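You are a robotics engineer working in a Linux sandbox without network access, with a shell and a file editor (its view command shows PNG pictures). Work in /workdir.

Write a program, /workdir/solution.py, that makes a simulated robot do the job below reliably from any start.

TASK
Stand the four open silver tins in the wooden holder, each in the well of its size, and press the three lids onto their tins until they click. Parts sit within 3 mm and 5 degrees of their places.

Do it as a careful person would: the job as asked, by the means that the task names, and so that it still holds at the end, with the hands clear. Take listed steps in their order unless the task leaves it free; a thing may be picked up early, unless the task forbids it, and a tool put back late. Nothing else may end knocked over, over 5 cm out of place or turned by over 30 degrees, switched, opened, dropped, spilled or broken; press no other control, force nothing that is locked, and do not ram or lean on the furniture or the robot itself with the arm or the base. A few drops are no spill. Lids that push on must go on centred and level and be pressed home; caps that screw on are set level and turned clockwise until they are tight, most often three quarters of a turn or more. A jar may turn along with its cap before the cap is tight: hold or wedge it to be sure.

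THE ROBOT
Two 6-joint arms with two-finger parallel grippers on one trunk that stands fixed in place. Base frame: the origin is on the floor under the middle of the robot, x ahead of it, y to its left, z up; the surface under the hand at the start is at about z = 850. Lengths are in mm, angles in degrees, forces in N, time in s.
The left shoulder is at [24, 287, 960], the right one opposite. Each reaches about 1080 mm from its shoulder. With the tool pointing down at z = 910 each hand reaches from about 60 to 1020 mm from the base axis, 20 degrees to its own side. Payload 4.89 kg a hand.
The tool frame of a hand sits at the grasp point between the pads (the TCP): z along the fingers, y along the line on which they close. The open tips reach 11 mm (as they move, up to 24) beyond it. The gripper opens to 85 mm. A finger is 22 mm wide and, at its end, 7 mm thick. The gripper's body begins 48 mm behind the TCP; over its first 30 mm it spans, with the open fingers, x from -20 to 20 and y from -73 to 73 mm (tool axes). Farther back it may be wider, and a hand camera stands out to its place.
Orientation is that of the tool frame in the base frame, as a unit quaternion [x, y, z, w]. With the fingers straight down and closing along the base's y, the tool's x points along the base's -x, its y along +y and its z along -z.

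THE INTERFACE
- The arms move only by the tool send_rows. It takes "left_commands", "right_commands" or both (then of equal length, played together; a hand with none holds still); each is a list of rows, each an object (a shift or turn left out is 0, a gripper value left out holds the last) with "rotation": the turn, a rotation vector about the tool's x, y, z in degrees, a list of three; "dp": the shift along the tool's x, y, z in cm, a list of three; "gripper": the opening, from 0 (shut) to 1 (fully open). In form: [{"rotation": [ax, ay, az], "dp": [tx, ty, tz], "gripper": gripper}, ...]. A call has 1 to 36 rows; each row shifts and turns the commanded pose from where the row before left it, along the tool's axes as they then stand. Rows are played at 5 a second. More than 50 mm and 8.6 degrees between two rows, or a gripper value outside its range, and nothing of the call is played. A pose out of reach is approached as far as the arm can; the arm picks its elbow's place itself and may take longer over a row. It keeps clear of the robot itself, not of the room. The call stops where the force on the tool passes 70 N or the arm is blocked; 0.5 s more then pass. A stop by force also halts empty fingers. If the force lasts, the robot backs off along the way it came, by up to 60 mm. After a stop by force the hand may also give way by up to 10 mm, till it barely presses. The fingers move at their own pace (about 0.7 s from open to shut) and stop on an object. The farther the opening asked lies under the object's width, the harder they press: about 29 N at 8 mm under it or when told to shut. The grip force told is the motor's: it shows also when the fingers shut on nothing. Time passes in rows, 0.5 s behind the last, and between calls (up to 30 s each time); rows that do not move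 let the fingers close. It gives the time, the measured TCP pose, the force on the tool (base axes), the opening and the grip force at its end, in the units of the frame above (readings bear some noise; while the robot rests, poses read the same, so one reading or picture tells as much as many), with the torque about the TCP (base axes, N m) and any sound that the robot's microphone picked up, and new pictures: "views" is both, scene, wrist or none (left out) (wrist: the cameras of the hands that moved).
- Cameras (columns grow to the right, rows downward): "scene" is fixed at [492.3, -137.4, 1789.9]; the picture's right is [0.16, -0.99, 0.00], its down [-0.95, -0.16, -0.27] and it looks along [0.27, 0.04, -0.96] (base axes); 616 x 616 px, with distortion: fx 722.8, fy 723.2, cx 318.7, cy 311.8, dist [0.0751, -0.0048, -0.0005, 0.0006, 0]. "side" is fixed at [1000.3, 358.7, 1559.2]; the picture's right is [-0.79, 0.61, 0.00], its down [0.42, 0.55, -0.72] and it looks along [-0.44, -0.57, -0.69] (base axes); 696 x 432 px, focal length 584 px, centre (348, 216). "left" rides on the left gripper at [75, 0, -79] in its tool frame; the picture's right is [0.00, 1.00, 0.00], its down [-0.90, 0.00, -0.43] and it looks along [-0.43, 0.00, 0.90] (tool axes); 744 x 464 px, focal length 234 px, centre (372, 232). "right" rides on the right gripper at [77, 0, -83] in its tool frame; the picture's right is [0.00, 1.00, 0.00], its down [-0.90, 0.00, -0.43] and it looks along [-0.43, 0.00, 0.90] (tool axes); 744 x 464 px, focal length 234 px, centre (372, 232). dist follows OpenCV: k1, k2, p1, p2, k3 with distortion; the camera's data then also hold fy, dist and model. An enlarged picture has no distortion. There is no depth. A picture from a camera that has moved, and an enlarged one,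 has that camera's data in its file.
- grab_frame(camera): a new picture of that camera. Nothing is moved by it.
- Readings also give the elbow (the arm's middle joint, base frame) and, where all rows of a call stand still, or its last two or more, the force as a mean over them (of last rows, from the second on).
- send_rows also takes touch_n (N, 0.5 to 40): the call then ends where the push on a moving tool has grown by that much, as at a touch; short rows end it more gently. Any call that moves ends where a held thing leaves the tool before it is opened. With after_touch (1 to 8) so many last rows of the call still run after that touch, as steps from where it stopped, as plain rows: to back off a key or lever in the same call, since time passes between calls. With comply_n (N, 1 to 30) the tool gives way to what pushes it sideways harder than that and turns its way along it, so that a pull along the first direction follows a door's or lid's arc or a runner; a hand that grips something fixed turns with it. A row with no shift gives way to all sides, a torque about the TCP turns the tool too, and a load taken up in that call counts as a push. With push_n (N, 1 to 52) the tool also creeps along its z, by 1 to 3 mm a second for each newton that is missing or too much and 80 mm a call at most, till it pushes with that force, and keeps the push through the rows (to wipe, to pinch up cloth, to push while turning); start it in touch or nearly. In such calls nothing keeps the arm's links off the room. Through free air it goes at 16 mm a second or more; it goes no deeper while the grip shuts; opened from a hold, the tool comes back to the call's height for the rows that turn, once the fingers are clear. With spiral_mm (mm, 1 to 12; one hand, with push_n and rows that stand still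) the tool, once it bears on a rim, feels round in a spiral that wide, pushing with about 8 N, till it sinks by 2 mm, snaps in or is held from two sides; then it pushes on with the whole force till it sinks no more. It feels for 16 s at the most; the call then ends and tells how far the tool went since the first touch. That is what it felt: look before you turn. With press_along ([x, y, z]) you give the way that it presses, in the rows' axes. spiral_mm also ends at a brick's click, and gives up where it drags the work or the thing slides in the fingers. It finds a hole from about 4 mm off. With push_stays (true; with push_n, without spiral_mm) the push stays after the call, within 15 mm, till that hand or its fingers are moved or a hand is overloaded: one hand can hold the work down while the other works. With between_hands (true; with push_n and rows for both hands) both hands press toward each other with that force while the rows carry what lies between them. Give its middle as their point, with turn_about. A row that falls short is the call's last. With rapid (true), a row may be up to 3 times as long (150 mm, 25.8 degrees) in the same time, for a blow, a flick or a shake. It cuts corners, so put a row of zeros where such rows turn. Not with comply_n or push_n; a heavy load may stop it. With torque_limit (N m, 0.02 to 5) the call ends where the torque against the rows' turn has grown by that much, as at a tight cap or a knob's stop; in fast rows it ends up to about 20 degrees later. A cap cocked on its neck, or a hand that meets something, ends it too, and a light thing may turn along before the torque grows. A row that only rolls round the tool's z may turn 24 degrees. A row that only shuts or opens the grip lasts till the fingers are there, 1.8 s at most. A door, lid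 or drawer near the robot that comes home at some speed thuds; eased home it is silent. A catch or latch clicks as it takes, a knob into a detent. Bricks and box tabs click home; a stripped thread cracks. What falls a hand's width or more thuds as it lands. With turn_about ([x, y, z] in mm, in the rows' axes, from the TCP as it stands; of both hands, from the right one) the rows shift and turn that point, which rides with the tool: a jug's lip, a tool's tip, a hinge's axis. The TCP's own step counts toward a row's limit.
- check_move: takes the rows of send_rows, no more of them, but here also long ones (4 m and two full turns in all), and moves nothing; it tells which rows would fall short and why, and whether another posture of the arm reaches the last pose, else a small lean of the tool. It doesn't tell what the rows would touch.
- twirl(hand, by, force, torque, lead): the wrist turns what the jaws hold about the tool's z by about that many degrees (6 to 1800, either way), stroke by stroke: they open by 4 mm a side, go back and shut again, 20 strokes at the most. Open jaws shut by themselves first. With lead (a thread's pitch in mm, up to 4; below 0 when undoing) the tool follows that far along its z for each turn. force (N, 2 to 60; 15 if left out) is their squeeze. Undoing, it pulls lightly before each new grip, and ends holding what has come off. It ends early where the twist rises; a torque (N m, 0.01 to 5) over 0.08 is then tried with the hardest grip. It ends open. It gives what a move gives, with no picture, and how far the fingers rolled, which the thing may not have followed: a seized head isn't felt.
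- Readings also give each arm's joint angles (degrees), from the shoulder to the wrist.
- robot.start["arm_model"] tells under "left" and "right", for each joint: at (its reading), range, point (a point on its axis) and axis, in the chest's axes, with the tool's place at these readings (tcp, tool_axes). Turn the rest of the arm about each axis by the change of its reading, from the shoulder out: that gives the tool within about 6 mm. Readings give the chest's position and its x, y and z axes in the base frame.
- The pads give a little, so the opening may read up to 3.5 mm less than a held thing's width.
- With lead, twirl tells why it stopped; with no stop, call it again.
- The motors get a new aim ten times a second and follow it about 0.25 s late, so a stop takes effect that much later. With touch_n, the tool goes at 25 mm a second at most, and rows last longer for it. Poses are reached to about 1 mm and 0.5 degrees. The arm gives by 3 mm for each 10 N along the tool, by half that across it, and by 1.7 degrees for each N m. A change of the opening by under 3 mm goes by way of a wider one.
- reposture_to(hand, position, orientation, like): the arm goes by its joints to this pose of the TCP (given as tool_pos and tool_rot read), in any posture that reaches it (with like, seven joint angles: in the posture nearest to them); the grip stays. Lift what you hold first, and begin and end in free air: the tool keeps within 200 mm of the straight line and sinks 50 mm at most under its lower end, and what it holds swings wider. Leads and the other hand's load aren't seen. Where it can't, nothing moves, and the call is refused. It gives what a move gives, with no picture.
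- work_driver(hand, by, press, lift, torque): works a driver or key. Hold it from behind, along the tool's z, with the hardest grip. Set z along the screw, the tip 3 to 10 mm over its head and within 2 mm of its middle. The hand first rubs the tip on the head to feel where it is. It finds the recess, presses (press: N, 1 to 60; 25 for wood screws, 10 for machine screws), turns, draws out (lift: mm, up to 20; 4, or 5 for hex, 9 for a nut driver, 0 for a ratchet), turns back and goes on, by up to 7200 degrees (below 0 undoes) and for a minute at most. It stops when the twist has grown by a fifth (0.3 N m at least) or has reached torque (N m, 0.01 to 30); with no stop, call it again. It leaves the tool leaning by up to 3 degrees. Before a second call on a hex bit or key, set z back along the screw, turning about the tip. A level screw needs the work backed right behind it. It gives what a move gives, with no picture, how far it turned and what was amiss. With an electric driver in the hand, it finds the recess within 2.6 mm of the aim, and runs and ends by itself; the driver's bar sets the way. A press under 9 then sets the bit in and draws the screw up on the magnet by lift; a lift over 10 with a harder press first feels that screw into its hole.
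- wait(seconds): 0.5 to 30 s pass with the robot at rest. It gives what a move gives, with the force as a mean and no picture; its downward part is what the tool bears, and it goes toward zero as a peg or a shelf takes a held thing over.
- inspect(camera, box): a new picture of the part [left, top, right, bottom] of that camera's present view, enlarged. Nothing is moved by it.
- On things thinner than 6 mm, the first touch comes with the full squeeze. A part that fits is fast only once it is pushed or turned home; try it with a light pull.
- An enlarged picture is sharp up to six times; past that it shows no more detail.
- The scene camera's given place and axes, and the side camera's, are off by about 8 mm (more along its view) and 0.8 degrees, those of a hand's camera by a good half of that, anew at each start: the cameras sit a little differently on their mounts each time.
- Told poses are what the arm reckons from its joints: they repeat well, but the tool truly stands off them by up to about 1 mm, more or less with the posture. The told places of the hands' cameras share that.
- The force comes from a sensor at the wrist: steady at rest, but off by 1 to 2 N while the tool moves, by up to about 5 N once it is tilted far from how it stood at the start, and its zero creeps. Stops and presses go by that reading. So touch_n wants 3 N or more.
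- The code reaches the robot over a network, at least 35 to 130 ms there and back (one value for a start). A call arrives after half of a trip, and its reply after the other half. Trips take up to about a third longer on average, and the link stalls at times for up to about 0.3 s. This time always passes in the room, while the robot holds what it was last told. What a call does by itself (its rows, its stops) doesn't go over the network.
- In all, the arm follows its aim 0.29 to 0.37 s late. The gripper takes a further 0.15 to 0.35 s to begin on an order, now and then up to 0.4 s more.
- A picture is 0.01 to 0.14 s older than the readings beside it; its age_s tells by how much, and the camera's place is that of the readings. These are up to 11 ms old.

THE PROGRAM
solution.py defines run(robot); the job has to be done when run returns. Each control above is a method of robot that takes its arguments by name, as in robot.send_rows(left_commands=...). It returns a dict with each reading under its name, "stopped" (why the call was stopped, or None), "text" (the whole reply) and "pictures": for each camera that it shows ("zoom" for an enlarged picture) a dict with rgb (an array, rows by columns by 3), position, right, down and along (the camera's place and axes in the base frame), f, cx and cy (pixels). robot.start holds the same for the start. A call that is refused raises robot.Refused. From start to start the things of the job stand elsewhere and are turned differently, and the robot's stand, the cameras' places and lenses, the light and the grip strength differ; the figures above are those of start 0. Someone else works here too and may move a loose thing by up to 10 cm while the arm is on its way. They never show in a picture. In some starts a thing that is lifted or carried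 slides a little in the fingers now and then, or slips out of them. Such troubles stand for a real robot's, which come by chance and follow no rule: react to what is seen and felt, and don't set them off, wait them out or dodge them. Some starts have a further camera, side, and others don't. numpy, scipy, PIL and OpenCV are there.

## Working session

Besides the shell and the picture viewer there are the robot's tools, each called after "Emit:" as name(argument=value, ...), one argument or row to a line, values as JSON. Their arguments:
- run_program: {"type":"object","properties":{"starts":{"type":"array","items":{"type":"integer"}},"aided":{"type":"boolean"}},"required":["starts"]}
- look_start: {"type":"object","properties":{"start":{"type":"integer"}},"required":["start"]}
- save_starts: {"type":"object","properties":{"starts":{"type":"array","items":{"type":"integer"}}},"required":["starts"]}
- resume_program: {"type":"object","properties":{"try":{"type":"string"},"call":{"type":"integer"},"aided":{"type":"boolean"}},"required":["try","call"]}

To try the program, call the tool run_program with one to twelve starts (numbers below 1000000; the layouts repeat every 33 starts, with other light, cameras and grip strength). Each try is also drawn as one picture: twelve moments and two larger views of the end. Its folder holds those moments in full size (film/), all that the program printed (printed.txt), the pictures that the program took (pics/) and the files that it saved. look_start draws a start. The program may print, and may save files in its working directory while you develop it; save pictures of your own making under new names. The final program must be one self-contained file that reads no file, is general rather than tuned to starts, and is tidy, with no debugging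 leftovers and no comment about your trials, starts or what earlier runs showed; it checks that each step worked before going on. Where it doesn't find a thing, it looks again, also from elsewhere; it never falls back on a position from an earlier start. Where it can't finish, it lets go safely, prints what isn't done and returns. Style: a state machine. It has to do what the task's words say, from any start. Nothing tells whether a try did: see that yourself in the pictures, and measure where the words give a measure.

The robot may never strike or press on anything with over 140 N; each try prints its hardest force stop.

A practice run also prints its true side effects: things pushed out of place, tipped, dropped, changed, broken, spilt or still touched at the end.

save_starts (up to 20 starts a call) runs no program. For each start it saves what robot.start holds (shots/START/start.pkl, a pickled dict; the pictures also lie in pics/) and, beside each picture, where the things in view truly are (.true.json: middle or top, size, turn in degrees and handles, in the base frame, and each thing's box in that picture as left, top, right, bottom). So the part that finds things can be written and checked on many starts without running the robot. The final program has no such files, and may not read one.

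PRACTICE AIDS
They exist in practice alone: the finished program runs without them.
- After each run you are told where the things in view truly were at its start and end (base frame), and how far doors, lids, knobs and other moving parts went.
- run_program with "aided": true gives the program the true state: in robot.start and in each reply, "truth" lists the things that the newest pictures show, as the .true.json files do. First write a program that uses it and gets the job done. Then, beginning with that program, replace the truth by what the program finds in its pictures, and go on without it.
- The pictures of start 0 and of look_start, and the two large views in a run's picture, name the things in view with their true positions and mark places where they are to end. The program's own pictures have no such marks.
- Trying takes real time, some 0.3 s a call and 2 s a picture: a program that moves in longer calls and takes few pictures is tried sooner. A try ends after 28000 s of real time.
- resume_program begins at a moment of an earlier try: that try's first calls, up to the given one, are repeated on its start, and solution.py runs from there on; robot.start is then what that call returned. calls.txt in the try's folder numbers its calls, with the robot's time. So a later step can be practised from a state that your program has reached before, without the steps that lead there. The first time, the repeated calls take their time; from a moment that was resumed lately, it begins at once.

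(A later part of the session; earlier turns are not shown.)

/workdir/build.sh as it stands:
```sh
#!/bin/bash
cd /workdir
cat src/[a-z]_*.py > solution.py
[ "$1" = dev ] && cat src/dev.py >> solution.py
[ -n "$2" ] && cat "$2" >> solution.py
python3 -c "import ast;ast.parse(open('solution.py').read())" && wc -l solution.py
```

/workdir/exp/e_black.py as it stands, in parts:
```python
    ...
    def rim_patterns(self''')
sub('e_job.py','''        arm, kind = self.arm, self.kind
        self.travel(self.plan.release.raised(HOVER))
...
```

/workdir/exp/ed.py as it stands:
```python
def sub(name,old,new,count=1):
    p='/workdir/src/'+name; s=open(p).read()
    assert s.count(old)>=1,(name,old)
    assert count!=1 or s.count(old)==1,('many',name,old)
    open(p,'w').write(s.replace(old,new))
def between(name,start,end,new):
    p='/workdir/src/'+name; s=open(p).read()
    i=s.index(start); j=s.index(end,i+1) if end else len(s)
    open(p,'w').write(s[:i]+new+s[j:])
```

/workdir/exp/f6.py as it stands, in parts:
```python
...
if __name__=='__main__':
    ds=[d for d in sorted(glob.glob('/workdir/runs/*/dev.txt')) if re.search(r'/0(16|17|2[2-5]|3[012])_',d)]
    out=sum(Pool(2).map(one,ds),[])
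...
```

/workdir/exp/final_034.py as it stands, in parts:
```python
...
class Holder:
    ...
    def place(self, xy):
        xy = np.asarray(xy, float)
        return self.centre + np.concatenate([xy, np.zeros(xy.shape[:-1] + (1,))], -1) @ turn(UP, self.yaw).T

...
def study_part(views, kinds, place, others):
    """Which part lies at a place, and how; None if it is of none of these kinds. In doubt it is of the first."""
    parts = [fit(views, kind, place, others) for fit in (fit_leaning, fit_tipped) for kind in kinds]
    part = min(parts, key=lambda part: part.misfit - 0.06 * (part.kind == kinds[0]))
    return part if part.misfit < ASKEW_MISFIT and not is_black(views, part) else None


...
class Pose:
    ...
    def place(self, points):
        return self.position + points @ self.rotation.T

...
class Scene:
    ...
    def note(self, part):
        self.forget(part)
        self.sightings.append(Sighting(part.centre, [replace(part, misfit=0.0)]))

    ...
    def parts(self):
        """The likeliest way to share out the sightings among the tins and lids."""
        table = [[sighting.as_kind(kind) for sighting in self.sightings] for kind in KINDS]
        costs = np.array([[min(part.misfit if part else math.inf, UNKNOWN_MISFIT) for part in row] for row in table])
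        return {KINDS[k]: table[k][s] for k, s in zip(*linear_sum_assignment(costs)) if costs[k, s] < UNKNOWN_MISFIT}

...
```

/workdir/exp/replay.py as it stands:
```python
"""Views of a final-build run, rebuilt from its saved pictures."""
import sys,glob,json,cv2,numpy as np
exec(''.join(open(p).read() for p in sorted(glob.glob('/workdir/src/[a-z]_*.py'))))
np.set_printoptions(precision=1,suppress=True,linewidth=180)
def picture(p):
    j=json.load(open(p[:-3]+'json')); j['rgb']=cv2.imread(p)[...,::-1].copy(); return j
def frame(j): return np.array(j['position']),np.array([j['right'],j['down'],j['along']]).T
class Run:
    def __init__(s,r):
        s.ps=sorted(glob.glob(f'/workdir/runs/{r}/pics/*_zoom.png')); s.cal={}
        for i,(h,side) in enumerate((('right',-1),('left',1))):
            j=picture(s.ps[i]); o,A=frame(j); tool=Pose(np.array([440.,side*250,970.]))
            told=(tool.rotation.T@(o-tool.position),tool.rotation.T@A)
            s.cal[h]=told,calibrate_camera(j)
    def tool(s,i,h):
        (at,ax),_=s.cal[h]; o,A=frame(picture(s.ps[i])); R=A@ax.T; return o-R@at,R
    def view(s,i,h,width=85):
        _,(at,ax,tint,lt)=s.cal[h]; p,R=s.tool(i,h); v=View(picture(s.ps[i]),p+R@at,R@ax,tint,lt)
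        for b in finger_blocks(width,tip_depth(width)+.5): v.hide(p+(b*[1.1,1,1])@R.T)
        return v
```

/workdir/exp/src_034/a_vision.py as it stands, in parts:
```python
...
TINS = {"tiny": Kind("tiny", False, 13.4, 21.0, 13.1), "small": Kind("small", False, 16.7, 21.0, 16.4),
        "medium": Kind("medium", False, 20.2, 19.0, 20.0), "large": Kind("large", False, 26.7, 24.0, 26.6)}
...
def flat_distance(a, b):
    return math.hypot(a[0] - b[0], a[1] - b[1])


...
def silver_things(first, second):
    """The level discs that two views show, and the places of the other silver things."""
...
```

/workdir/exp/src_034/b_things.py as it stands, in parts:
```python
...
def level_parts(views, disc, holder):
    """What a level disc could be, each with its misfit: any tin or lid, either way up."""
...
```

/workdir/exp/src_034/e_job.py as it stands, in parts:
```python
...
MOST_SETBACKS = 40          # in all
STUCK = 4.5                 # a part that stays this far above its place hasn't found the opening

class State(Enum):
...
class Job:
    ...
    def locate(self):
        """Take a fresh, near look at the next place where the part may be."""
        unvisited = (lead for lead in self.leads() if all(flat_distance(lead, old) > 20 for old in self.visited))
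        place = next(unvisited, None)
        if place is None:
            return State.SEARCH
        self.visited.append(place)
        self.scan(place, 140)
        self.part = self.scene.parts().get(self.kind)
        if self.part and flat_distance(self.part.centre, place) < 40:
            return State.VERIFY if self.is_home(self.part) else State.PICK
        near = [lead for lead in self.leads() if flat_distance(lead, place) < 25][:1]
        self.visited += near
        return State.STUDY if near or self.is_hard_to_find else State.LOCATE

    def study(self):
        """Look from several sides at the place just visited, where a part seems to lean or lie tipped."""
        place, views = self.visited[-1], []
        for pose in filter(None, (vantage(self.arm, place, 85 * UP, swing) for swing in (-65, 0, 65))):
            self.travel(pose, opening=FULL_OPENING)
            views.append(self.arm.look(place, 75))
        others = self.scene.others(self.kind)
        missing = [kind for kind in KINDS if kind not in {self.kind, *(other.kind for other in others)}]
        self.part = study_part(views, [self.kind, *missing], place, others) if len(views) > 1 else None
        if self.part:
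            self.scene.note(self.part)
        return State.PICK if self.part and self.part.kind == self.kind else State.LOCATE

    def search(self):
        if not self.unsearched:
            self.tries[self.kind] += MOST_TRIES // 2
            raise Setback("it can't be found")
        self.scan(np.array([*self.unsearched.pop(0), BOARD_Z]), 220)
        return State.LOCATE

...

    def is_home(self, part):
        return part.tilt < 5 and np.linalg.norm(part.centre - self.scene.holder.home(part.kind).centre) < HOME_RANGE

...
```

View /workdir/pics/a.png

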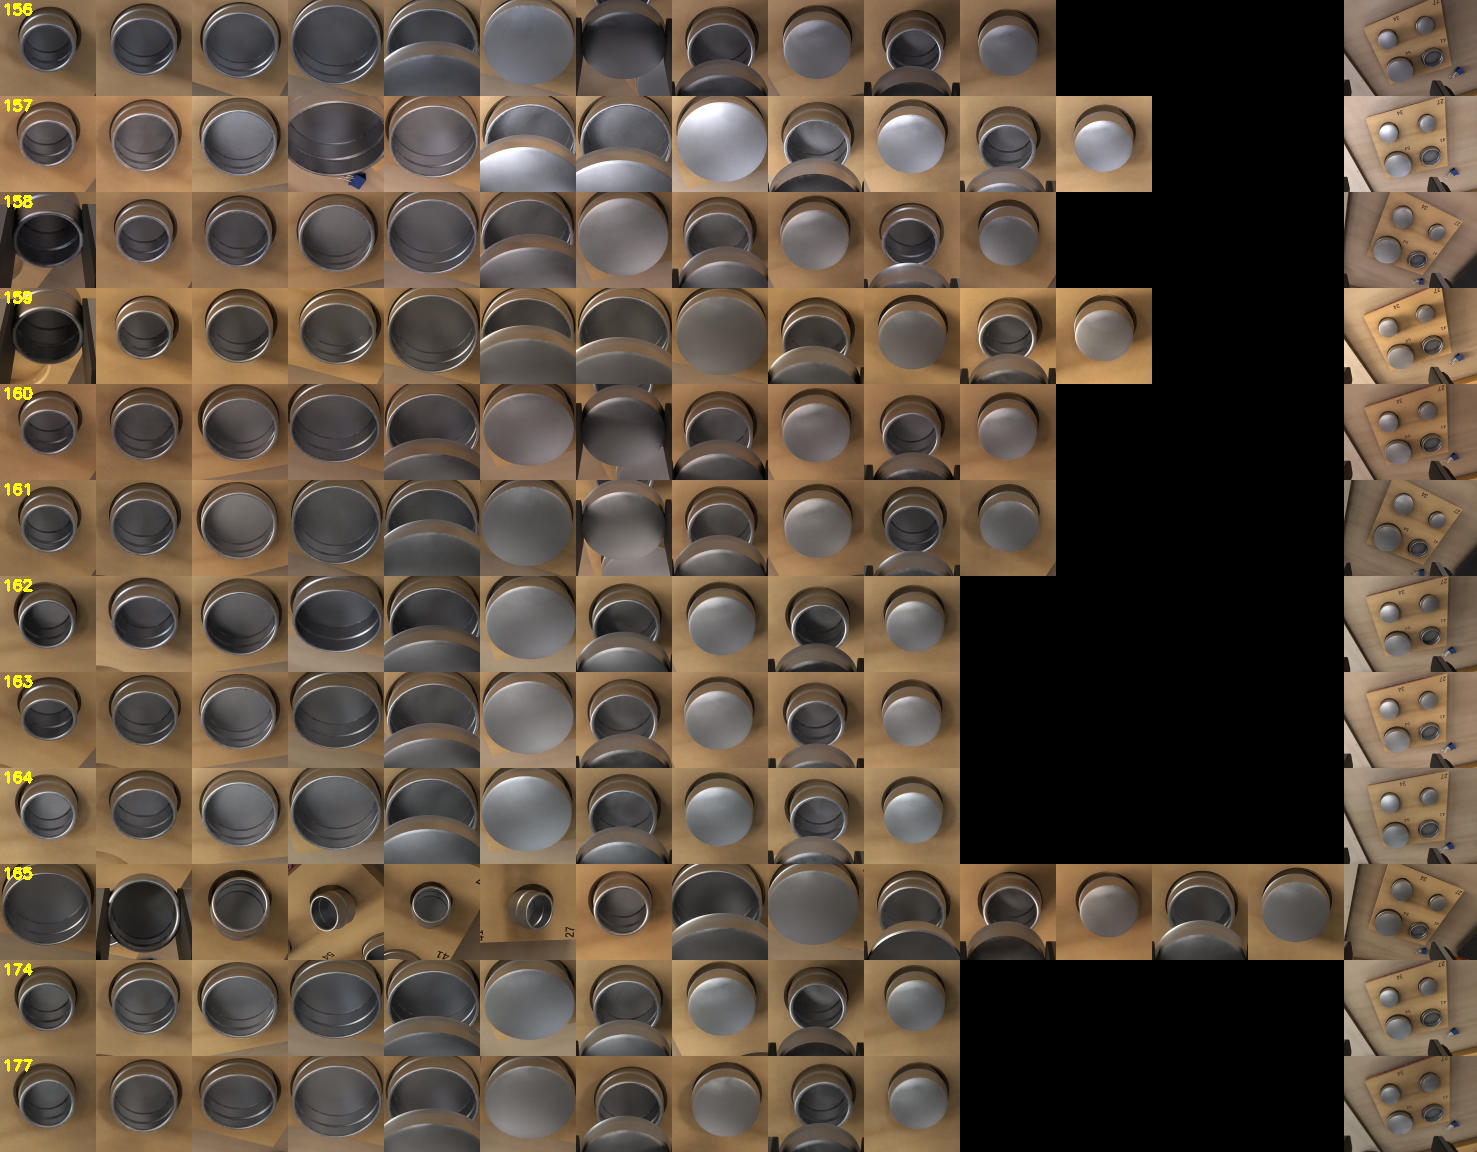

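```bash
cd /workdir && cat > exp/f8.py <<'EOF'
from replay import *
r=Run('034_start165'); rows=[]; ims=[]
for i,p in enumerate(r.ps):
    j=picture(p); o,A=frame(j); im=cv2.resize(j['rgb'][...,::-1],(186,116),interpolation=cv2.INTER_AREA)
    cv2.putText(im,str(i),(2,14),0,.5,(0,255,255),2); ims.append(im)
ims=ims[:72]
cv2.imwrite('pics/a.png',np.vstack([np.hstack(ims[k:k+9]) for k in range(0,72,9)]))
EOF
python3 exp/f8.py
```

```text
(no output)
```

View /workdir/pics/a.png

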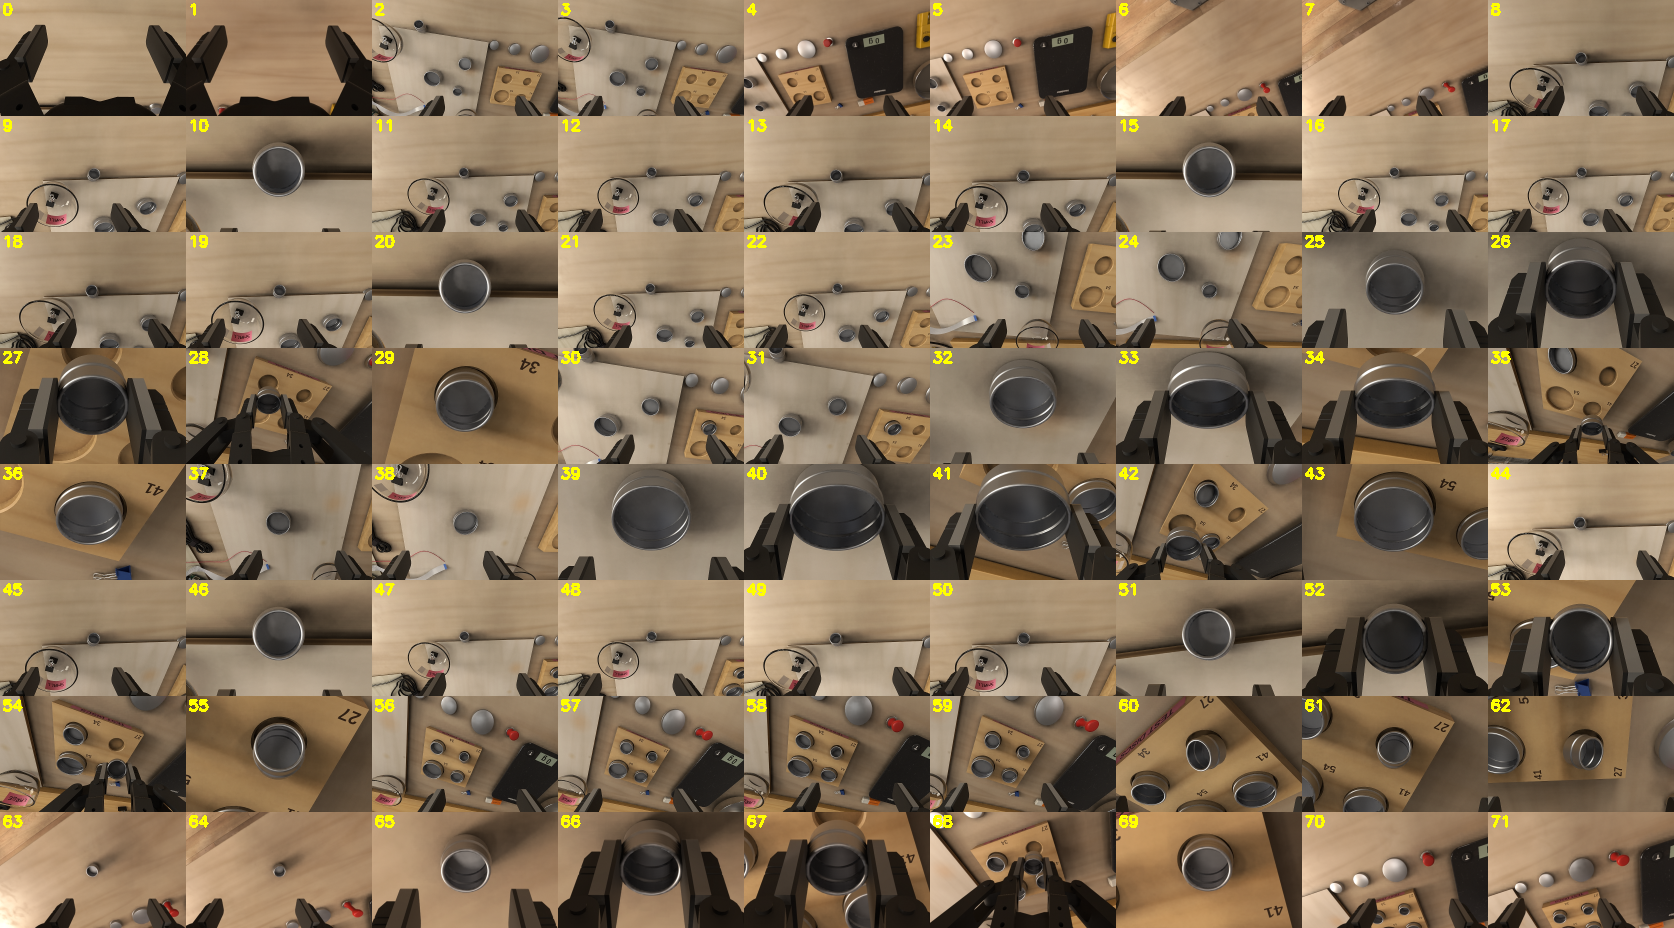

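```bash
cd /workdir && cat > exp/f9.py <<'EOF'
from replay import *
import re
r=Run('034_start165')
for a in (2,8,11,13,16,18,21,44,47,49):
    vs=[r.view(a,'right'),r.view(a+1,'right')]
    ds,os=silver_things(*vs)
    for d in ds:
        if flat_distance(d.centre,(720,-321))<25:
            ps=sorted(level_parts(vs,d,None),key=lambda p:p.misfit)
            t=min((p for p in ps if p.kind==TINS['tiny']),key=lambda p:p.misfit)
            print(a,d.centre,'r %.2f share %.2f cov %.2f'%(d.radius,d.share,d.coverage),'tiny tin misfit %.1f'%t.misfit,t.centre,round(t.tilt),'| best',ps[0].kind,'%.1f'%ps[0].misfit)
    print('  others',[o for o in os if flat_distance(o,(720,-321))<25])
ms=[]
for d in sorted(glob.glob('/workdir/runs/*/dev.txt')):
    if not re.search(r'/0(16|17|2[2-5]|3[0-3])_',d): continue
    st=None;last=None
    for line in open(d):
        m=re.match(r'== (\w+) (\w+ \w+)',line)
        if m:
            if m[1]=='pick' and st=='locate' and last:
                e=[x for x in last if x[0]==m[2]]
                if e: ms.append((e[0][3],d.split('/')[-2],e[0]))
            st=m[1]
        if line.startswith('   scene'): last=eval(line[9:line.index("] n ")+1])
ms.sort(reverse=True); print(len(ms),np.percentile([m[0] for m in ms],[50,90,95,99])); [print(m) for m in ms[:16]]
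EOF
timeout 550 python3 exp/f9.py
```

```text
  others [array([ 716.5, -322. ,  871.7])]
8 [ 718.  -320.4  870.1] r 14.67 share 0.77 cov 0.77 tiny tin misfit 9.4 [ 717.7 -320.4  860.5] 0 | best tiny lid 4.9
  others []
11 [ 718.3 -320.6  869.9] r 14.67 share 0.83 cov 0.83 tiny tin misfit 7.4 [ 718.  -320.5  860.5] 0 | best tiny lid 3.0
  others []
13 [ 718.  -320.4  870.2] r 14.75 share 0.85 cov 0.85 tiny tin misfit 7.9 [ 717.7 -320.4  860.5] 0 | best tiny lid 2.8
  others []
16 [ 718.7 -320.5  868.4] r 14.73 share 0.85 cov 0.85 tiny tin misfit 8.3 [ 718.  -320.5  860.5] 0 | best tiny lid 3.8
  others []
18 [ 718.3 -320.4  869.4] r 14.77 share 0.73 cov 0.73 tiny tin misfit 12.7 [ 717.8 -320.4  860.5] 0 | best tiny lid 7.6
  others []
21 [ 718.5 -320.4  869.7] r 14.68 share 0.83 cov 0.83 tiny tin misfit 7.6 [ 718.2 -320.4  860.5] 0 | best tiny lid 3.1
  others []
44 [ 718.1 -320.5  870.1] r 14.74 share 0.81 cov 0.81 tiny tin misfit 8.5 [ 717.8 -320.5  860.5] 0 | best tiny lid 3.5
  others []
47 [ 718.3 -320.5  869.9] r 14.69 share 0.89 cov 0.89 tiny tin misfit 7.2 [ 718.  -320.5  860.5] 0 | best tiny lid 2.6
  others []
49 [ 718.4 -320.4  869.3] r 14.71 share 0.78 cov 0.78 tiny tin misfit 9.4 [ 717.9 -320.4  860.5] 0 | best tiny lid 4.8
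  others []
558 [0.1 0.5 2.2 4.3]
(10.6, '017_start99', ('tiny tin', [718, -321, 860], 0, 10.6))
(8.7, '024_start24', ('medium tin', [802, -39, 873], 0, 8.7))
(6.1, '024_start20', ('tiny tin', [877, -18, 860], 180, 6.1))
(5.5, '024_start20', ('small lid', [753, 61, 855], 180, 5.5))
(5.3, '016_start28', ('tiny tin', [779, -174, 872], 0, 5.3))
(4.4, '024_start24', ('tiny lid', [687, -36, 855], 180, 4.4))
(4.3, '023_start18', ('large lid', [641, 207, 855], 180, 4.3))
(4.2, '024_start24', ('small lid', [641, 54, 855], 180, 4.2))
(4.0, '017_start102', ('small tin', [801, -57, 872], 0, 4.0))
(3.3, '030_start154', ('large tin', [818, -263, 874], 0, 3.3))
(3.2, '017_start102', ('large tin', [771, -165, 874], 0, 3.2))
(3.0, '023_start21', ('small lid', [560, 1, 855], 180, 3.0))
(2.9, '016_start31', ('tiny tin', [795, -243, 872], 0, 2.9))
(2.8, '024_start29', ('large tin', [526, -7, 862], 180, 2.8))
(2.8, '022_start5', ('small lid', [761, 20, 855], 180, 2.8))
(2.8, '022_start4', ('medium tin', [559, -1, 860], 180, 2.8))
```

```bash
cd /workdir && cat > exp/e_doubt.py <<'EOF'
from ed import *
sub('e_job.py','''STUCK = 4.5 ''','''DOUBTFUL_MISFIT = 6.0       # a part that seems level but fits worse than this may lean; with each try, less will do
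STUCK = 4.5 ''')
sub('e_job.py','''        self.part = self.scene.parts().get(self.kind)
        if self.part and flat_distance(self.part.centre, place) < 40:
            return State.VERIFY if self.is_home(self.part) else State.PICK
''','''        self.part = self.recognised_at(place)
        if self.part and self.is_home(self.part):
            return State.VERIFY
        if self.part:
            self.visited.append(self.part.centre)
            return State.STUDY if self.part.misfit > DOUBTFUL_MISFIT / self.tries[self.kind] else State.PICK
''')
sub('e_job.py','''        self.part = study_part(views, [self.kind, *missing], place, others) if len(views) > 1 else None
        if self.part:
            self.scene.note(self.part)
        return State.PICK if self.part and self.part.kind == self.kind else State.LOCATE
''','''        studied = study_part(views, [self.kind, *missing], place, others) if len(views) > 1 else None
        if studied:
            self.scene.note(studied)
        self.part = self.recognised_at(studied.centre if studied else place)
        return State.PICK if self.part else State.LOCATE
''')
sub('e_job.py','''    def is_home(self, part):''','''    def recognised_at(self, place):
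        """The part at work, if the scene has it near a place."""
        part = self.scene.parts().get(self.kind)
        return part if part and flat_distance(part.centre, place) < 40 else None

    def is_home(self, part):''')
EOF
python3 exp/e_doubt.py && awk 'length>120' src/[a-z]_*.py
./build.sh dev
```

```text
1678 solution.py
```

Emit:
run_program(
  starts=[165,99,198,231,264,297],
)

```text
start 165: the program ran to its end; ended at 416 s after 256 calls; force stops 0; side effects: none; picture: runs/035_start165/film.png
truly, at the start (base frame, mm): tiny silver tin middle [720.0, -321.0, 866.0], turned -80.0 degrees; small silver tin middle [909.0, -203.0, 873.0], turned -95.0 degrees; silver disc tin middle [806.0, -187.0, 871.0], turned 37.0 degrees; large silver tin middle [869.0, -288.0, 874.0], turned -28.0 degrees; tiny silver lid middle [740.0, -105.0, 855.0], turned -90.0 degrees; small silver lid middle [743.0, -39.0, 855.0], turned -75.0 degrees; large silver lid middle [746.0, 45.0, 855.0], turned -108.0 degrees; glass bowl middle [768.0, -410.0, 890.0], turned -95.0 degrees; small binder clip lever middle [771.0, -420.0, 879.0], turned to -0.0 degrees (shut 0.0, open 160.0); small binder clip jaw middle [767.0, -415.0, 874.0], turned to -0.0 degrees (shut 0.0, open 38.0); small binder clip middle [766.0, -414.0, 872.0], turned -115.0 degrees; small binder clip jaw middle [786.0, -425.0, 879.0], turned to -0.0 degrees (shut 0.0, open 38.0); pick-up magnet middle [740.0, 120.0, 872.0], turned -90.0 degrees; kitchen scale tare button middle [764.0, 195.0, 869.0], slid to -0.0 (shut 0.0, open 2.0); tied cable bundle middle [907.0, -532.0, 861.0], turned -90.0 degrees; plywood base board middle [900.0, -283.0, 856.0], turned -90.0 degrees
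truly, at the end (base frame, mm): tiny silver tin middle [840.0, 33.0, 874.0], turned -31.0 degrees; small silver tin middle [841.0, -40.0, 874.0], turned -70.0 degrees; silver disc tin middle [911.0, 33.0, 873.0], turned 50.0 degrees; large silver tin middle [913.0, -39.0, 876.0], turned 12.0 degrees; tiny silver lid middle [840.0, 33.0, 881.0], turned -80.0 degrees; small silver lid middle [841.0, -40.0, 881.0], turned -85.0 degrees; large silver lid middle [913.0, -39.0, 884.0], turned -125.0 degrees; cell tester spring contact middle [736.0, 455.0, 869.0], slid to -0.0 (shut 0.0, open 1.0); glass bowl middle [768.0, -410.0, 890.0], turned -95.0 degrees; aa battery middle [737.0, 550.0, 857.0], turned -82.0 degrees; small binder clip jaw middle [767.0, -415.0, 874.0], turned to -0.0 degrees (shut 0.0, open 38.0); small binder clip lever middle [771.0, -420.0, 879.0], turned to -0.0 degrees (shut 0.0, open 160.0); cell tester middle [769.0, 425.0, 862.0], turned -90.0 degrees; small binder clip jaw middle [786.0, -425.0, 879.0], turned to -0.0 degrees (shut 0.0, open 38.0); cell tester test button middle [790.0, 394.0, 876.0], slid to -0.0 (shut 0.0, open 5.0); aa battery middle [772.0, 554.0, 857.0], turned -95.0 degrees
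truly, parts that move: small binder clip lever turns from 0 (shut) to 160 (open) degrees: -0 at the start, -0 to -0 on the way, -0 at the end; small binder clip jaw turns from 0 (shut) to 38 (open) degrees: -0 at the start, -0 to -0 on the way, -0 at the end; small binder clip jaw turns from 0 (shut) to 38 (open) degrees: -0 at the start, -0 to -0 on the way, -0 at the end; kitchen scale tare button slides from 0 (shut) to 2 (open) mm: -0 at the start, -0 to -0 on the way, -0 at the end; cell tester spring contact slides from 0 (shut) to 1 (open) mm: -0 at the start, -0 to -0 on the way, -0 at the end; cell tester test button slides from 0 (shut) to 5 (open) mm: -0 at the start, -0 to -0 on the way, -0 at the end; small binder clip jaw turns from 0 (shut) to 38 (open) degrees: -0 at the start, -0 to -0 on the way, -0 at the end; small binder clip lever turns from 0 (shut) to 160 (open) degrees: -0 at the start, -0 to -0 on the way, -0 at the end
pick (small tin): the fingers hold something 0 mm wide
All four tins stand in their wells, and the lids are on. t 416.1

start 99: the program ran to its end; ended at 745 s after 356 calls; force stops 0; side effects: none; picture: runs/035_start99/film.png
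truly, at the start (base frame, mm): tiny silver tin middle [720.0, -321.0, 866.0], turned -80.0 degrees; small silver tin middle [909.0, -203.0, 873.0], turned -95.0 degrees; silver disc tin middle [806.0, -187.0, 871.0], turned 37.0 degrees; large silver tin middle [869.0, -288.0, 874.0], turned -28.0 degrees; tiny silver lid middle [740.0, -105.0, 855.0], turned -90.0 degrees; small silver lid middle [743.0, -39.0, 855.0], turned -75.0 degrees; large silver lid middle [746.0, 45.0, 855.0], turned -108.0 degrees; pick-up magnet middle [740.0, 120.0, 872.0], turned -90.0 degrees; kitchen scale tare button middle [764.0, 195.0, 869.0], slid to -0.0 (shut 0.0, open 2.0); glass bowl middle [768.0, -410.0, 890.0], turned -95.0 degrees; small binder clip jaw middle [767.0, -415.0, 874.0], turned to -0.0 degrees (shut 0.0, open 38.0); small binder clip lever middle [771.0, -420.0, 879.0], turned to -0.0 degrees (shut 0.0, open 160.0); kitchen scale middle [850.0, 250.0, 859.0], turned -90.0 degrees; small binder clip lever middle [782.0, -421.0, 872.0], turned to -0.0 degrees (shut 0.0, open 160.0); small binder clip jaw middle [786.0, -425.0, 879.0], turned to -0.0 degrees (shut 0.0, open 38.0); wooden disc holder middle [875.0, -5.0, 861.0], turned -90.0 degrees
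truly, at the end (base frame, mm): tiny silver tin middle [453.0, -266.0, 863.0], turned -103.0 degrees; small silver tin middle [839.0, -41.0, 874.0], turned -86.0 degrees; silver disc tin middle [912.0, 30.0, 873.0], turned 47.0 degrees; large silver tin middle [912.0, -41.0, 876.0], turned -13.0 degrees; tiny silver lid middle [740.0, -105.0, 855.0], turned -90.0 degrees; small silver lid middle [839.0, -41.0, 881.0], turned -85.0 degrees; large silver lid middle [912.0, -41.0, 884.0], turned -127.0 degrees; cell tester spring contact middle [736.0, 455.0, 869.0], slid to -0.0 (shut 0.0, open 1.0); glass bowl middle [768.0, -410.0, 890.0], turned -95.0 degrees; small binder clip jaw middle [767.0, -415.0, 874.0], turned to -0.0 degrees (shut 0.0, open 38.0); small binder clip lever middle [771.0, -420.0, 879.0], turned to -0.0 degrees (shut 0.0, open 160.0); aa battery middle [737.0, 550.0, 857.0], turned -82.0 degrees; cell tester middle [769.0, 425.0, 862.0], turned -90.0 degrees; small binder clip lever middle [782.0, -421.0, 872.0], turned to -0.0 degrees (shut 0.0, open 160.0); small binder clip jaw middle [786.0, -425.0, 879.0], turned to -0.0 degrees (shut 0.0, open 38.0); cell tester test button middle [790.0, 394.0, 876.0], slid to -0.0 (shut 0.0, open 5.0)
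truly, parts that move: kitchen scale tare button slides from 0 (shut) to 2 (open) mm: -0 at the start, -0 to -0 on the way, -0 at the end; small binder clip jaw turns from 0 (shut) to 38 (open) degrees: -0 at the start, -0 to -0 on the way, -0 at the end; small binder clip lever turns from 0 (shut) to 160 (open) degrees: -0 at the start, -0 to -0 on the way, -0 at the end; small binder clip lever turns from 0 (shut) to 160 (open) degrees: -0 at the start, -0 to -0 on the way, -0 at the end; small binder clip jaw turns from 0 (shut) to 38 (open) degrees: -0 at the start, -0 to -0 on the way, -0 at the end; cell tester spring contact slides from 0 (shut) to 1 (open) mm: -0 at the start, -0 to -0 on the way, -0 at the end; cell tester test button slides from 0 (shut) to 5 (open) mm: -0 at the start, -0 to -0 on the way, -0 at the end; small binder clip jaw turns from 0 (shut) to 38 (open) degrees: -0 at the start, -0 to -0 on the way, -0 at the end
set_down (tiny tin): it slipped out of the fingers
search (tiny tin): it can't be found
search (tiny tin): it can't be found
Not in place: tiny tin, tiny lid. t 745.1

start 198: the program ran to its end; ended at 618 s after 342 calls; force stops 0; side effects: none; picture: runs/035_start198/film.png
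truly, at the start (base frame, mm): tiny silver tin middle [720.0, -321.0, 866.0], turned -80.0 degrees; small silver tin middle [909.0, -203.0, 873.0], turned -95.0 degrees; silver disc tin middle [806.0, -187.0, 871.0], turned 37.0 degrees; large silver tin middle [869.0, -288.0, 874.0], turned -28.0 degrees; tiny silver lid middle [740.0, -105.0, 855.0], turned -90.0 degrees; small silver lid middle [743.0, -39.0, 855.0], turned -75.0 degrees; large silver lid middle [746.0, 45.0, 855.0], turned -108.0 degrees; glass bowl middle [768.0, -410.0, 890.0], turned -95.0 degrees; small binder clip lever middle [771.0, -420.0, 879.0], turned to -0.0 degrees (shut 0.0, open 160.0); small binder clip jaw middle [767.0, -415.0, 874.0], turned to -0.0 degrees (shut 0.0, open 38.0); small binder clip middle [766.0, -414.0, 872.0], turned -115.0 degrees; small binder clip lever middle [770.0, -420.0, 876.0], turned to -0.0 degrees (shut 0.0, open 160.0); small binder clip jaw middle [786.0, -425.0, 879.0], turned to -0.0 degrees (shut 0.0, open 38.0); pick-up magnet middle [740.0, 120.0, 872.0], turned -90.0 degrees; kitchen scale tare button middle [764.0, 195.0, 869.0], slid to -0.0 (shut 0.0, open 2.0); plywood base board middle [900.0, -283.0, 856.0], turned -90.0 degrees
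truly, at the end (base frame, mm): tiny silver tin middle [843.0, 30.0, 874.0], turned -32.0 degrees; small silver tin middle [842.0, -42.0, 874.0], turned -86.0 degrees; silver disc tin middle [913.0, 29.0, 873.0], turned 56.0 degrees; large silver tin middle [913.0, -42.0, 876.0], turned 1.0 degrees; tiny silver lid middle [843.0, 30.0, 881.0], turned -80.0 degrees; small silver lid middle [842.0, -42.0, 881.0], turned -72.0 degrees; large silver lid middle [913.0, -42.0, 884.0], turned -128.0 degrees; glass bowl middle [768.0, -410.0, 890.0], turned -95.0 degrees; small binder clip jaw middle [767.0, -415.0, 874.0], turned to -0.0 degrees (shut 0.0, open 38.0); small binder clip lever middle [771.0, -420.0, 879.0], turned to -0.0 degrees (shut 0.0, open 160.0); small binder clip middle [766.0, -414.0, 872.0], turned -115.0 degrees; small binder clip lever middle [770.0, -420.0, 876.0], turned to -0.0 degrees (shut 0.0, open 160.0); aa battery middle [737.0, 550.0, 857.0], turned -82.0 degrees; cell tester middle [769.0, 425.0, 862.0], turned -90.0 degrees; small binder clip jaw middle [786.0, -425.0, 879.0], turned to -0.0 degrees (shut 0.0, open 38.0); cell tester test button middle [790.0, 394.0, 876.0], slid to -0.0 (shut 0.0, open 5.0)
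truly, parts that move: small binder clip lever turns from 0 (shut) to 160 (open) degrees: -0 at the start, -0 to -0 on the way, -0 at the end; small binder clip jaw turns from 0 (shut) to 38 (open) degrees: -0 at the start, -0 to -0 on the way, -0 at the end; small binder clip lever turns from 0 (shut) to 160 (open) degrees: -0 at the start, -0 to -0 on the way, -0 at the end; small binder clip jaw turns from 0 (shut) to 38 (open) degrees: -0 at the start, -0 to -0 on the way, -0 at the end; kitchen scale tare button slides from 0 (shut) to 2 (open) mm: -0 at the start, -0 to -0 on the way, -0 at the end; cell tester test button slides from 0 (shut) to 5 (open) mm: -0 at the start, -0 to -0 on the way, -0 at the end; small binder clip jaw turns from 0 (shut) to 38 (open) degrees: -0 at the start, -0 to -0 on the way, -0 at the end; small binder clip lever turns from 0 (shut) to 160 (open) degrees: -0 at the start, -0 to -0 on the way, -0 at the end
search (tiny tin): it can't be found
seat (tiny tin): it slipped out of the fingers
cap (small lid): it slipped out of the fingers
All four tins stand in their wells, and the lids are on. t 617.5

start 231: the program ran to its end; ended at 401 s after 236 calls; force stops 0; side effects: none; picture: runs/035_start231/film.png
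truly, at the start (base frame, mm): tiny silver tin middle [720.0, -321.0, 866.0], turned -80.0 degrees; small silver tin middle [909.0, -203.0, 873.0], turned -95.0 degrees; silver disc tin middle [806.0, -187.0, 871.0], turned 37.0 degrees; large silver tin middle [869.0, -288.0, 874.0], turned -28.0 degrees; tiny silver lid middle [740.0, -105.0, 855.0], turned -90.0 degrees; small silver lid middle [743.0, -39.0, 855.0], turned -75.0 degrees; large silver lid middle [746.0, 45.0, 855.0], turned -108.0 degrees; pick-up magnet middle [740.0, 120.0, 872.0], turned -90.0 degrees; kitchen scale tare button middle [764.0, 195.0, 869.0], slid to -0.0 (shut 0.0, open 2.0); glass bowl middle [768.0, -410.0, 890.0], turned -95.0 degrees; small binder clip jaw middle [767.0, -415.0, 874.0], turned to -0.0 degrees (shut 0.0, open 38.0); small binder clip lever middle [771.0, -420.0, 879.0], turned to -0.0 degrees (shut 0.0, open 160.0); small binder clip middle [766.0, -414.0, 872.0], turned -115.0 degrees; small binder clip lever middle [770.0, -420.0, 876.0], turned to -0.0 degrees (shut 0.0, open 160.0); small binder clip jaw middle [786.0, -425.0, 879.0], turned to -0.0 degrees (shut 0.0, open 38.0); small binder clip middle [787.0, -425.0, 877.0], turned 71.0 degrees
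truly, at the end (base frame, mm): tiny silver tin middle [840.0, 31.0, 874.0], turned -36.0 degrees; small silver tin middle [840.0, -41.0, 874.0], turned -86.0 degrees; silver disc tin middle [911.0, 32.0, 873.0], turned 50.0 degrees; large silver tin middle [911.0, -39.0, 876.0], turned 2.0 degrees; tiny silver lid middle [840.0, 31.0, 881.0], turned -40.0 degrees; small silver lid middle [840.0, -41.0, 881.0], turned -75.0 degrees; large silver lid middle [911.0, -39.0, 884.0], turned -127.0 degrees; glass bowl middle [768.0, -410.0, 890.0], turned -95.0 degrees; aa battery middle [737.0, 550.0, 857.0], turned -82.0 degrees; small binder clip jaw middle [767.0, -415.0, 874.0], turned to -0.0 degrees (shut 0.0, open 38.0); small binder clip lever middle [771.0, -420.0, 879.0], turned to -0.0 degrees (shut 0.0, open 160.0); small binder clip middle [766.0, -414.0, 872.0], turned -115.0 degrees; small binder clip lever middle [771.0, -420.0, 876.0], turned to -0.0 degrees (shut 0.0, open 160.0); cell tester middle [769.0, 425.0, 862.0], turned -90.0 degrees; small binder clip jaw middle [787.0, -425.0, 879.0], turned to -0.0 degrees (shut 0.0, open 38.0); small binder clip middle [787.0, -425.0, 877.0], turned 71.0 degrees
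truly, parts that move: kitchen scale tare button slides from 0 (shut) to 2 (open) mm: -0 at the start, -0 to -0 on the way, -0 at the end; small binder clip jaw turns from 0 (shut) to 38 (open) degrees: -0 at the start, -0 to -0 on the way, -0 at the end; small binder clip lever turns from 0 (shut) to 160 (open) degrees: -0 at the start, -0 to -0 on the way, -0 at the end; small binder clip lever turns from 0 (shut) to 160 (open) degrees: -0 at the start, -0 to -0 on the way, -0 at the end; small binder clip jaw turns from 0 (shut) to 38 (open) degrees: -0 at the start, -0 to -0 on the way, -0 at the end; small binder clip jaw turns from 0 (shut) to 38 (open) degrees: -0 at the start, -0 to -0 on the way, -0 at the end; cell tester test button slides from 0 (shut) to 5 (open) mm: -0 at the start, -0 to -0 on the way, -0 at the end; small binder clip lever turns from 0 (shut) to 160 (open) degrees: -0 at the start, -0 to -0 on the way, -0 at the end
All four tins stand in their wells, and the lids are on. t 400.9

start 264: the program ran to its end; ended at 716 s after 368 calls; force stops 0; side effects: none; picture: runs/035_start264/film.png
truly, at the start (base frame, mm): tiny silver tin middle [720.0, -321.0, 866.0], turned -80.0 degrees; small silver tin middle [909.0, -203.0, 873.0], turned -95.0 degrees; silver disc tin middle [806.0, -187.0, 871.0], turned 37.0 degrees; large silver tin middle [869.0, -288.0, 874.0], turned -28.0 degrees; tiny silver lid middle [740.0, -105.0, 855.0], turned -90.0 degrees; small silver lid middle [743.0, -39.0, 855.0], turned -75.0 degrees; large silver lid middle [746.0, 45.0, 855.0], turned -108.0 degrees; pick-up magnet middle [740.0, 120.0, 872.0], turned -90.0 degrees; kitchen scale tare button middle [764.0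, 195.0, 869.0], slid to -0.0 (shut 0.0, open 2.0); glass bowl middle [768.0, -410.0, 890.0], turned -95.0 degrees; small binder clip jaw middle [767.0, -415.0, 874.0], turned to -0.0 degrees (shut 0.0, open 38.0); small binder clip middle [766.0, -414.0, 872.0], turned -115.0 degrees; small binder clip lever middle [771.0, -420.0, 879.0], turned to -0.0 degrees (shut 0.0, open 160.0); small binder clip lever middle [770.0, -420.0, 876.0], turned to -0.0 degrees (shut 0.0, open 160.0); small binder clip jaw middle [786.0, -425.0, 879.0], turned to -0.0 degrees (shut 0.0, open 38.0); small binder clip middle [787.0, -425.0, 877.0], turned 71.0 degrees
truly, at the end (base frame, mm): tiny silver tin middle [841.0, 31.0, 874.0], turned -41.0 degrees; small silver tin middle [841.0, -41.0, 874.0], turned -90.0 degrees; silver disc tin middle [913.0, 30.0, 873.0], turned 48.0 degrees; large silver tin middle [913.0, -40.0, 876.0], turned 9.0 degrees; tiny silver lid middle [841.0, 31.0, 881.0], turned 150.0 degrees; small silver lid middle [841.0, -41.0, 881.0], turned -65.0 degrees; large silver lid middle [913.0, -40.0, 884.0], turned -137.0 degrees; glass bowl middle [768.0, -410.0, 890.0], turned -95.0 degrees; small binder clip jaw middle [767.0, -415.0, 874.0], turned to -0.0 degrees (shut 0.0, open 38.0); small binder clip lever middle [771.0, -420.0, 879.0], turned to -0.0 degrees (shut 0.0, open 160.0); small binder clip middle [766.0, -414.0, 872.0], turned -115.0 degrees; small binder clip lever middle [770.0, -420.0, 876.0], turned to -0.0 degrees (shut 0.0, open 160.0); aa battery middle [737.0, 550.0, 857.0], turned -82.0 degrees; small binder clip jaw middle [786.0, -425.0, 879.0], turned to -0.0 degrees (shut 0.0, open 38.0); cell tester middle [769.0, 425.0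, 862.0], turned -90.0 degrees; small binder clip middle [787.0, -425.0, 877.0], turned 71.0 degrees
truly, parts that move: kitchen scale tare button slides from 0 (shut) to 2 (open) mm: -0 at the start, -0 to -0 on the way, -0 at the end; small binder clip jaw turns from 0 (shut) to 38 (open) degrees: -0 at the start, -0 to -0 on the way, -0 at the end; small binder clip lever turns from 0 (shut) to 160 (open) degrees: -0 at the start, -0 to -0 on the way, -0 at the end; small binder clip lever turns from 0 (shut) to 160 (open) degrees: -0 at the start, -0 to -0 on the way, -0 at the end; small binder clip jaw turns from 0 (shut) to 38 (open) degrees: -0 at the start, -0 to -0 on the way, -0 at the end; cell tester test button slides from 0 (shut) to 5 (open) mm: -0 at the start, -0 to -0 on the way, -0 at the end; small binder clip jaw turns from 0 (shut) to 38 (open) degrees: -0 at the start, -0 to -0 on the way, -0 at the end; small binder clip lever turns from 0 (shut) to 160 (open) degrees: -0 at the start, -0 to -0 on the way, -0 at the end
search (tiny tin): it can't be found
pick (small tin): the small tin isn't where it was expected
All four tins stand in their wells, and the lids are on. t 716.2

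start 297: the program ran to its end; ended at 400 s after 235 calls; force stops 0; side effects: none; picture: runs/035_start297/film.png
truly, at the start (base frame, mm): tiny silver tin middle [720.0, -321.0, 866.0], turned -80.0 degrees; small silver tin middle [909.0, -203.0, 873.0], turned -95.0 degrees; silver disc tin middle [806.0, -187.0, 871.0], turned 37.0 degrees; large silver tin middle [869.0, -288.0, 874.0], turned -28.0 degrees; tiny silver lid middle [740.0, -105.0, 855.0], turned -90.0 degrees; small silver lid middle [743.0, -39.0, 855.0], turned -75.0 degrees; large silver lid middle [746.0, 45.0, 855.0], turned -108.0 degrees; glass bowl middle [768.0, -410.0, 890.0], turned -95.0 degrees; small binder clip lever middle [771.0, -420.0, 879.0], turned to -0.0 degrees (shut 0.0, open 160.0); small binder clip jaw middle [767.0, -415.0, 874.0], turned to -0.0 degrees (shut 0.0, open 38.0); small binder clip jaw middle [786.0, -425.0, 879.0], turned to -0.0 degrees (shut 0.0, open 38.0); pick-up magnet middle [740.0, 120.0, 872.0], turned -90.0 degrees; kitchen scale tare button middle [764.0, 195.0, 869.0], slid to -0.0 (shut 0.0, open 2.0); plywood base board middle [900.0, -283.0, 856.0], turned -90.0 degrees
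truly, at the end (base frame, mm): tiny silver tin middle [840.0, 31.0, 874.0], turned -39.0 degrees; small silver tin middle [840.0, -42.0, 874.0], turned -85.0 degrees; silver disc tin middle [911.0, 32.0, 873.0], turned 47.0 degrees; large silver tin middle [912.0, -41.0, 876.0], turned 21.0 degrees; tiny silver lid middle [840.0, 31.0, 881.0], turned 120.0 degrees; small silver lid middle [840.0, -42.0, 881.0], turned -55.0 degrees; large silver lid middle [912.0, -41.0, 884.0], turned -127.0 degrees; glass bowl middle [768.0, -410.0, 890.0], turned -95.0 degrees; small binder clip jaw middle [767.0, -415.0, 874.0], turned to -0.0 degrees (shut 0.0, open 38.0); small binder clip lever middle [771.0, -420.0, 879.0], turned to -0.0 degrees (shut 0.0, open 160.0); aa battery middle [737.0, 550.0, 857.0], turned -82.0 degrees; cell tester middle [769.0, 425.0, 862.0], turned -90.0 degrees; small binder clip jaw middle [786.0, -425.0, 879.0], turned to -0.0 degrees (shut 0.0, open 38.0); aa battery middle [772.0, 554.0, 857.0], turned -95.0 degrees
truly, parts that move: small binder clip lever turns from 0 (shut) to 160 (open) degrees: -0 at the start, -0 to -0 on the way, -0 at the end; small binder clip jaw turns from 0 (shut) to 38 (open) degrees: -0 at the start, -0 to -0 on the way, -0 at the end; small binder clip jaw turns from 0 (shut) to 38 (open) degrees: -0 at the start, -0 to -0 on the way, -0 at the end; kitchen scale tare button slides from 0 (shut) to 2 (open) mm: -0 at the start, -0 to -0 on the way, -0 at the end; blue binder clip lever turns from 0 (shut) to 160 (open) degrees: -0 at the start, -0 to -0 on the way, -0 at the end; small binder clip jaw turns from 0 (shut) to 38 (open) degrees: -0 at the start, -0 to -0 on the way, -0 at the end; small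 binder clip lever turns from 0 (shut) to 160 (open) degrees: -0 at the start, -0 to -0 on the way, -0 at the end; small binder clip lever turns from 0 (shut) to 160 (open) degrees: -0 at the start, -0 to -0 on the way, -0 at the end
All four tins stand in their wells, and the lids are on. t 399.6
```

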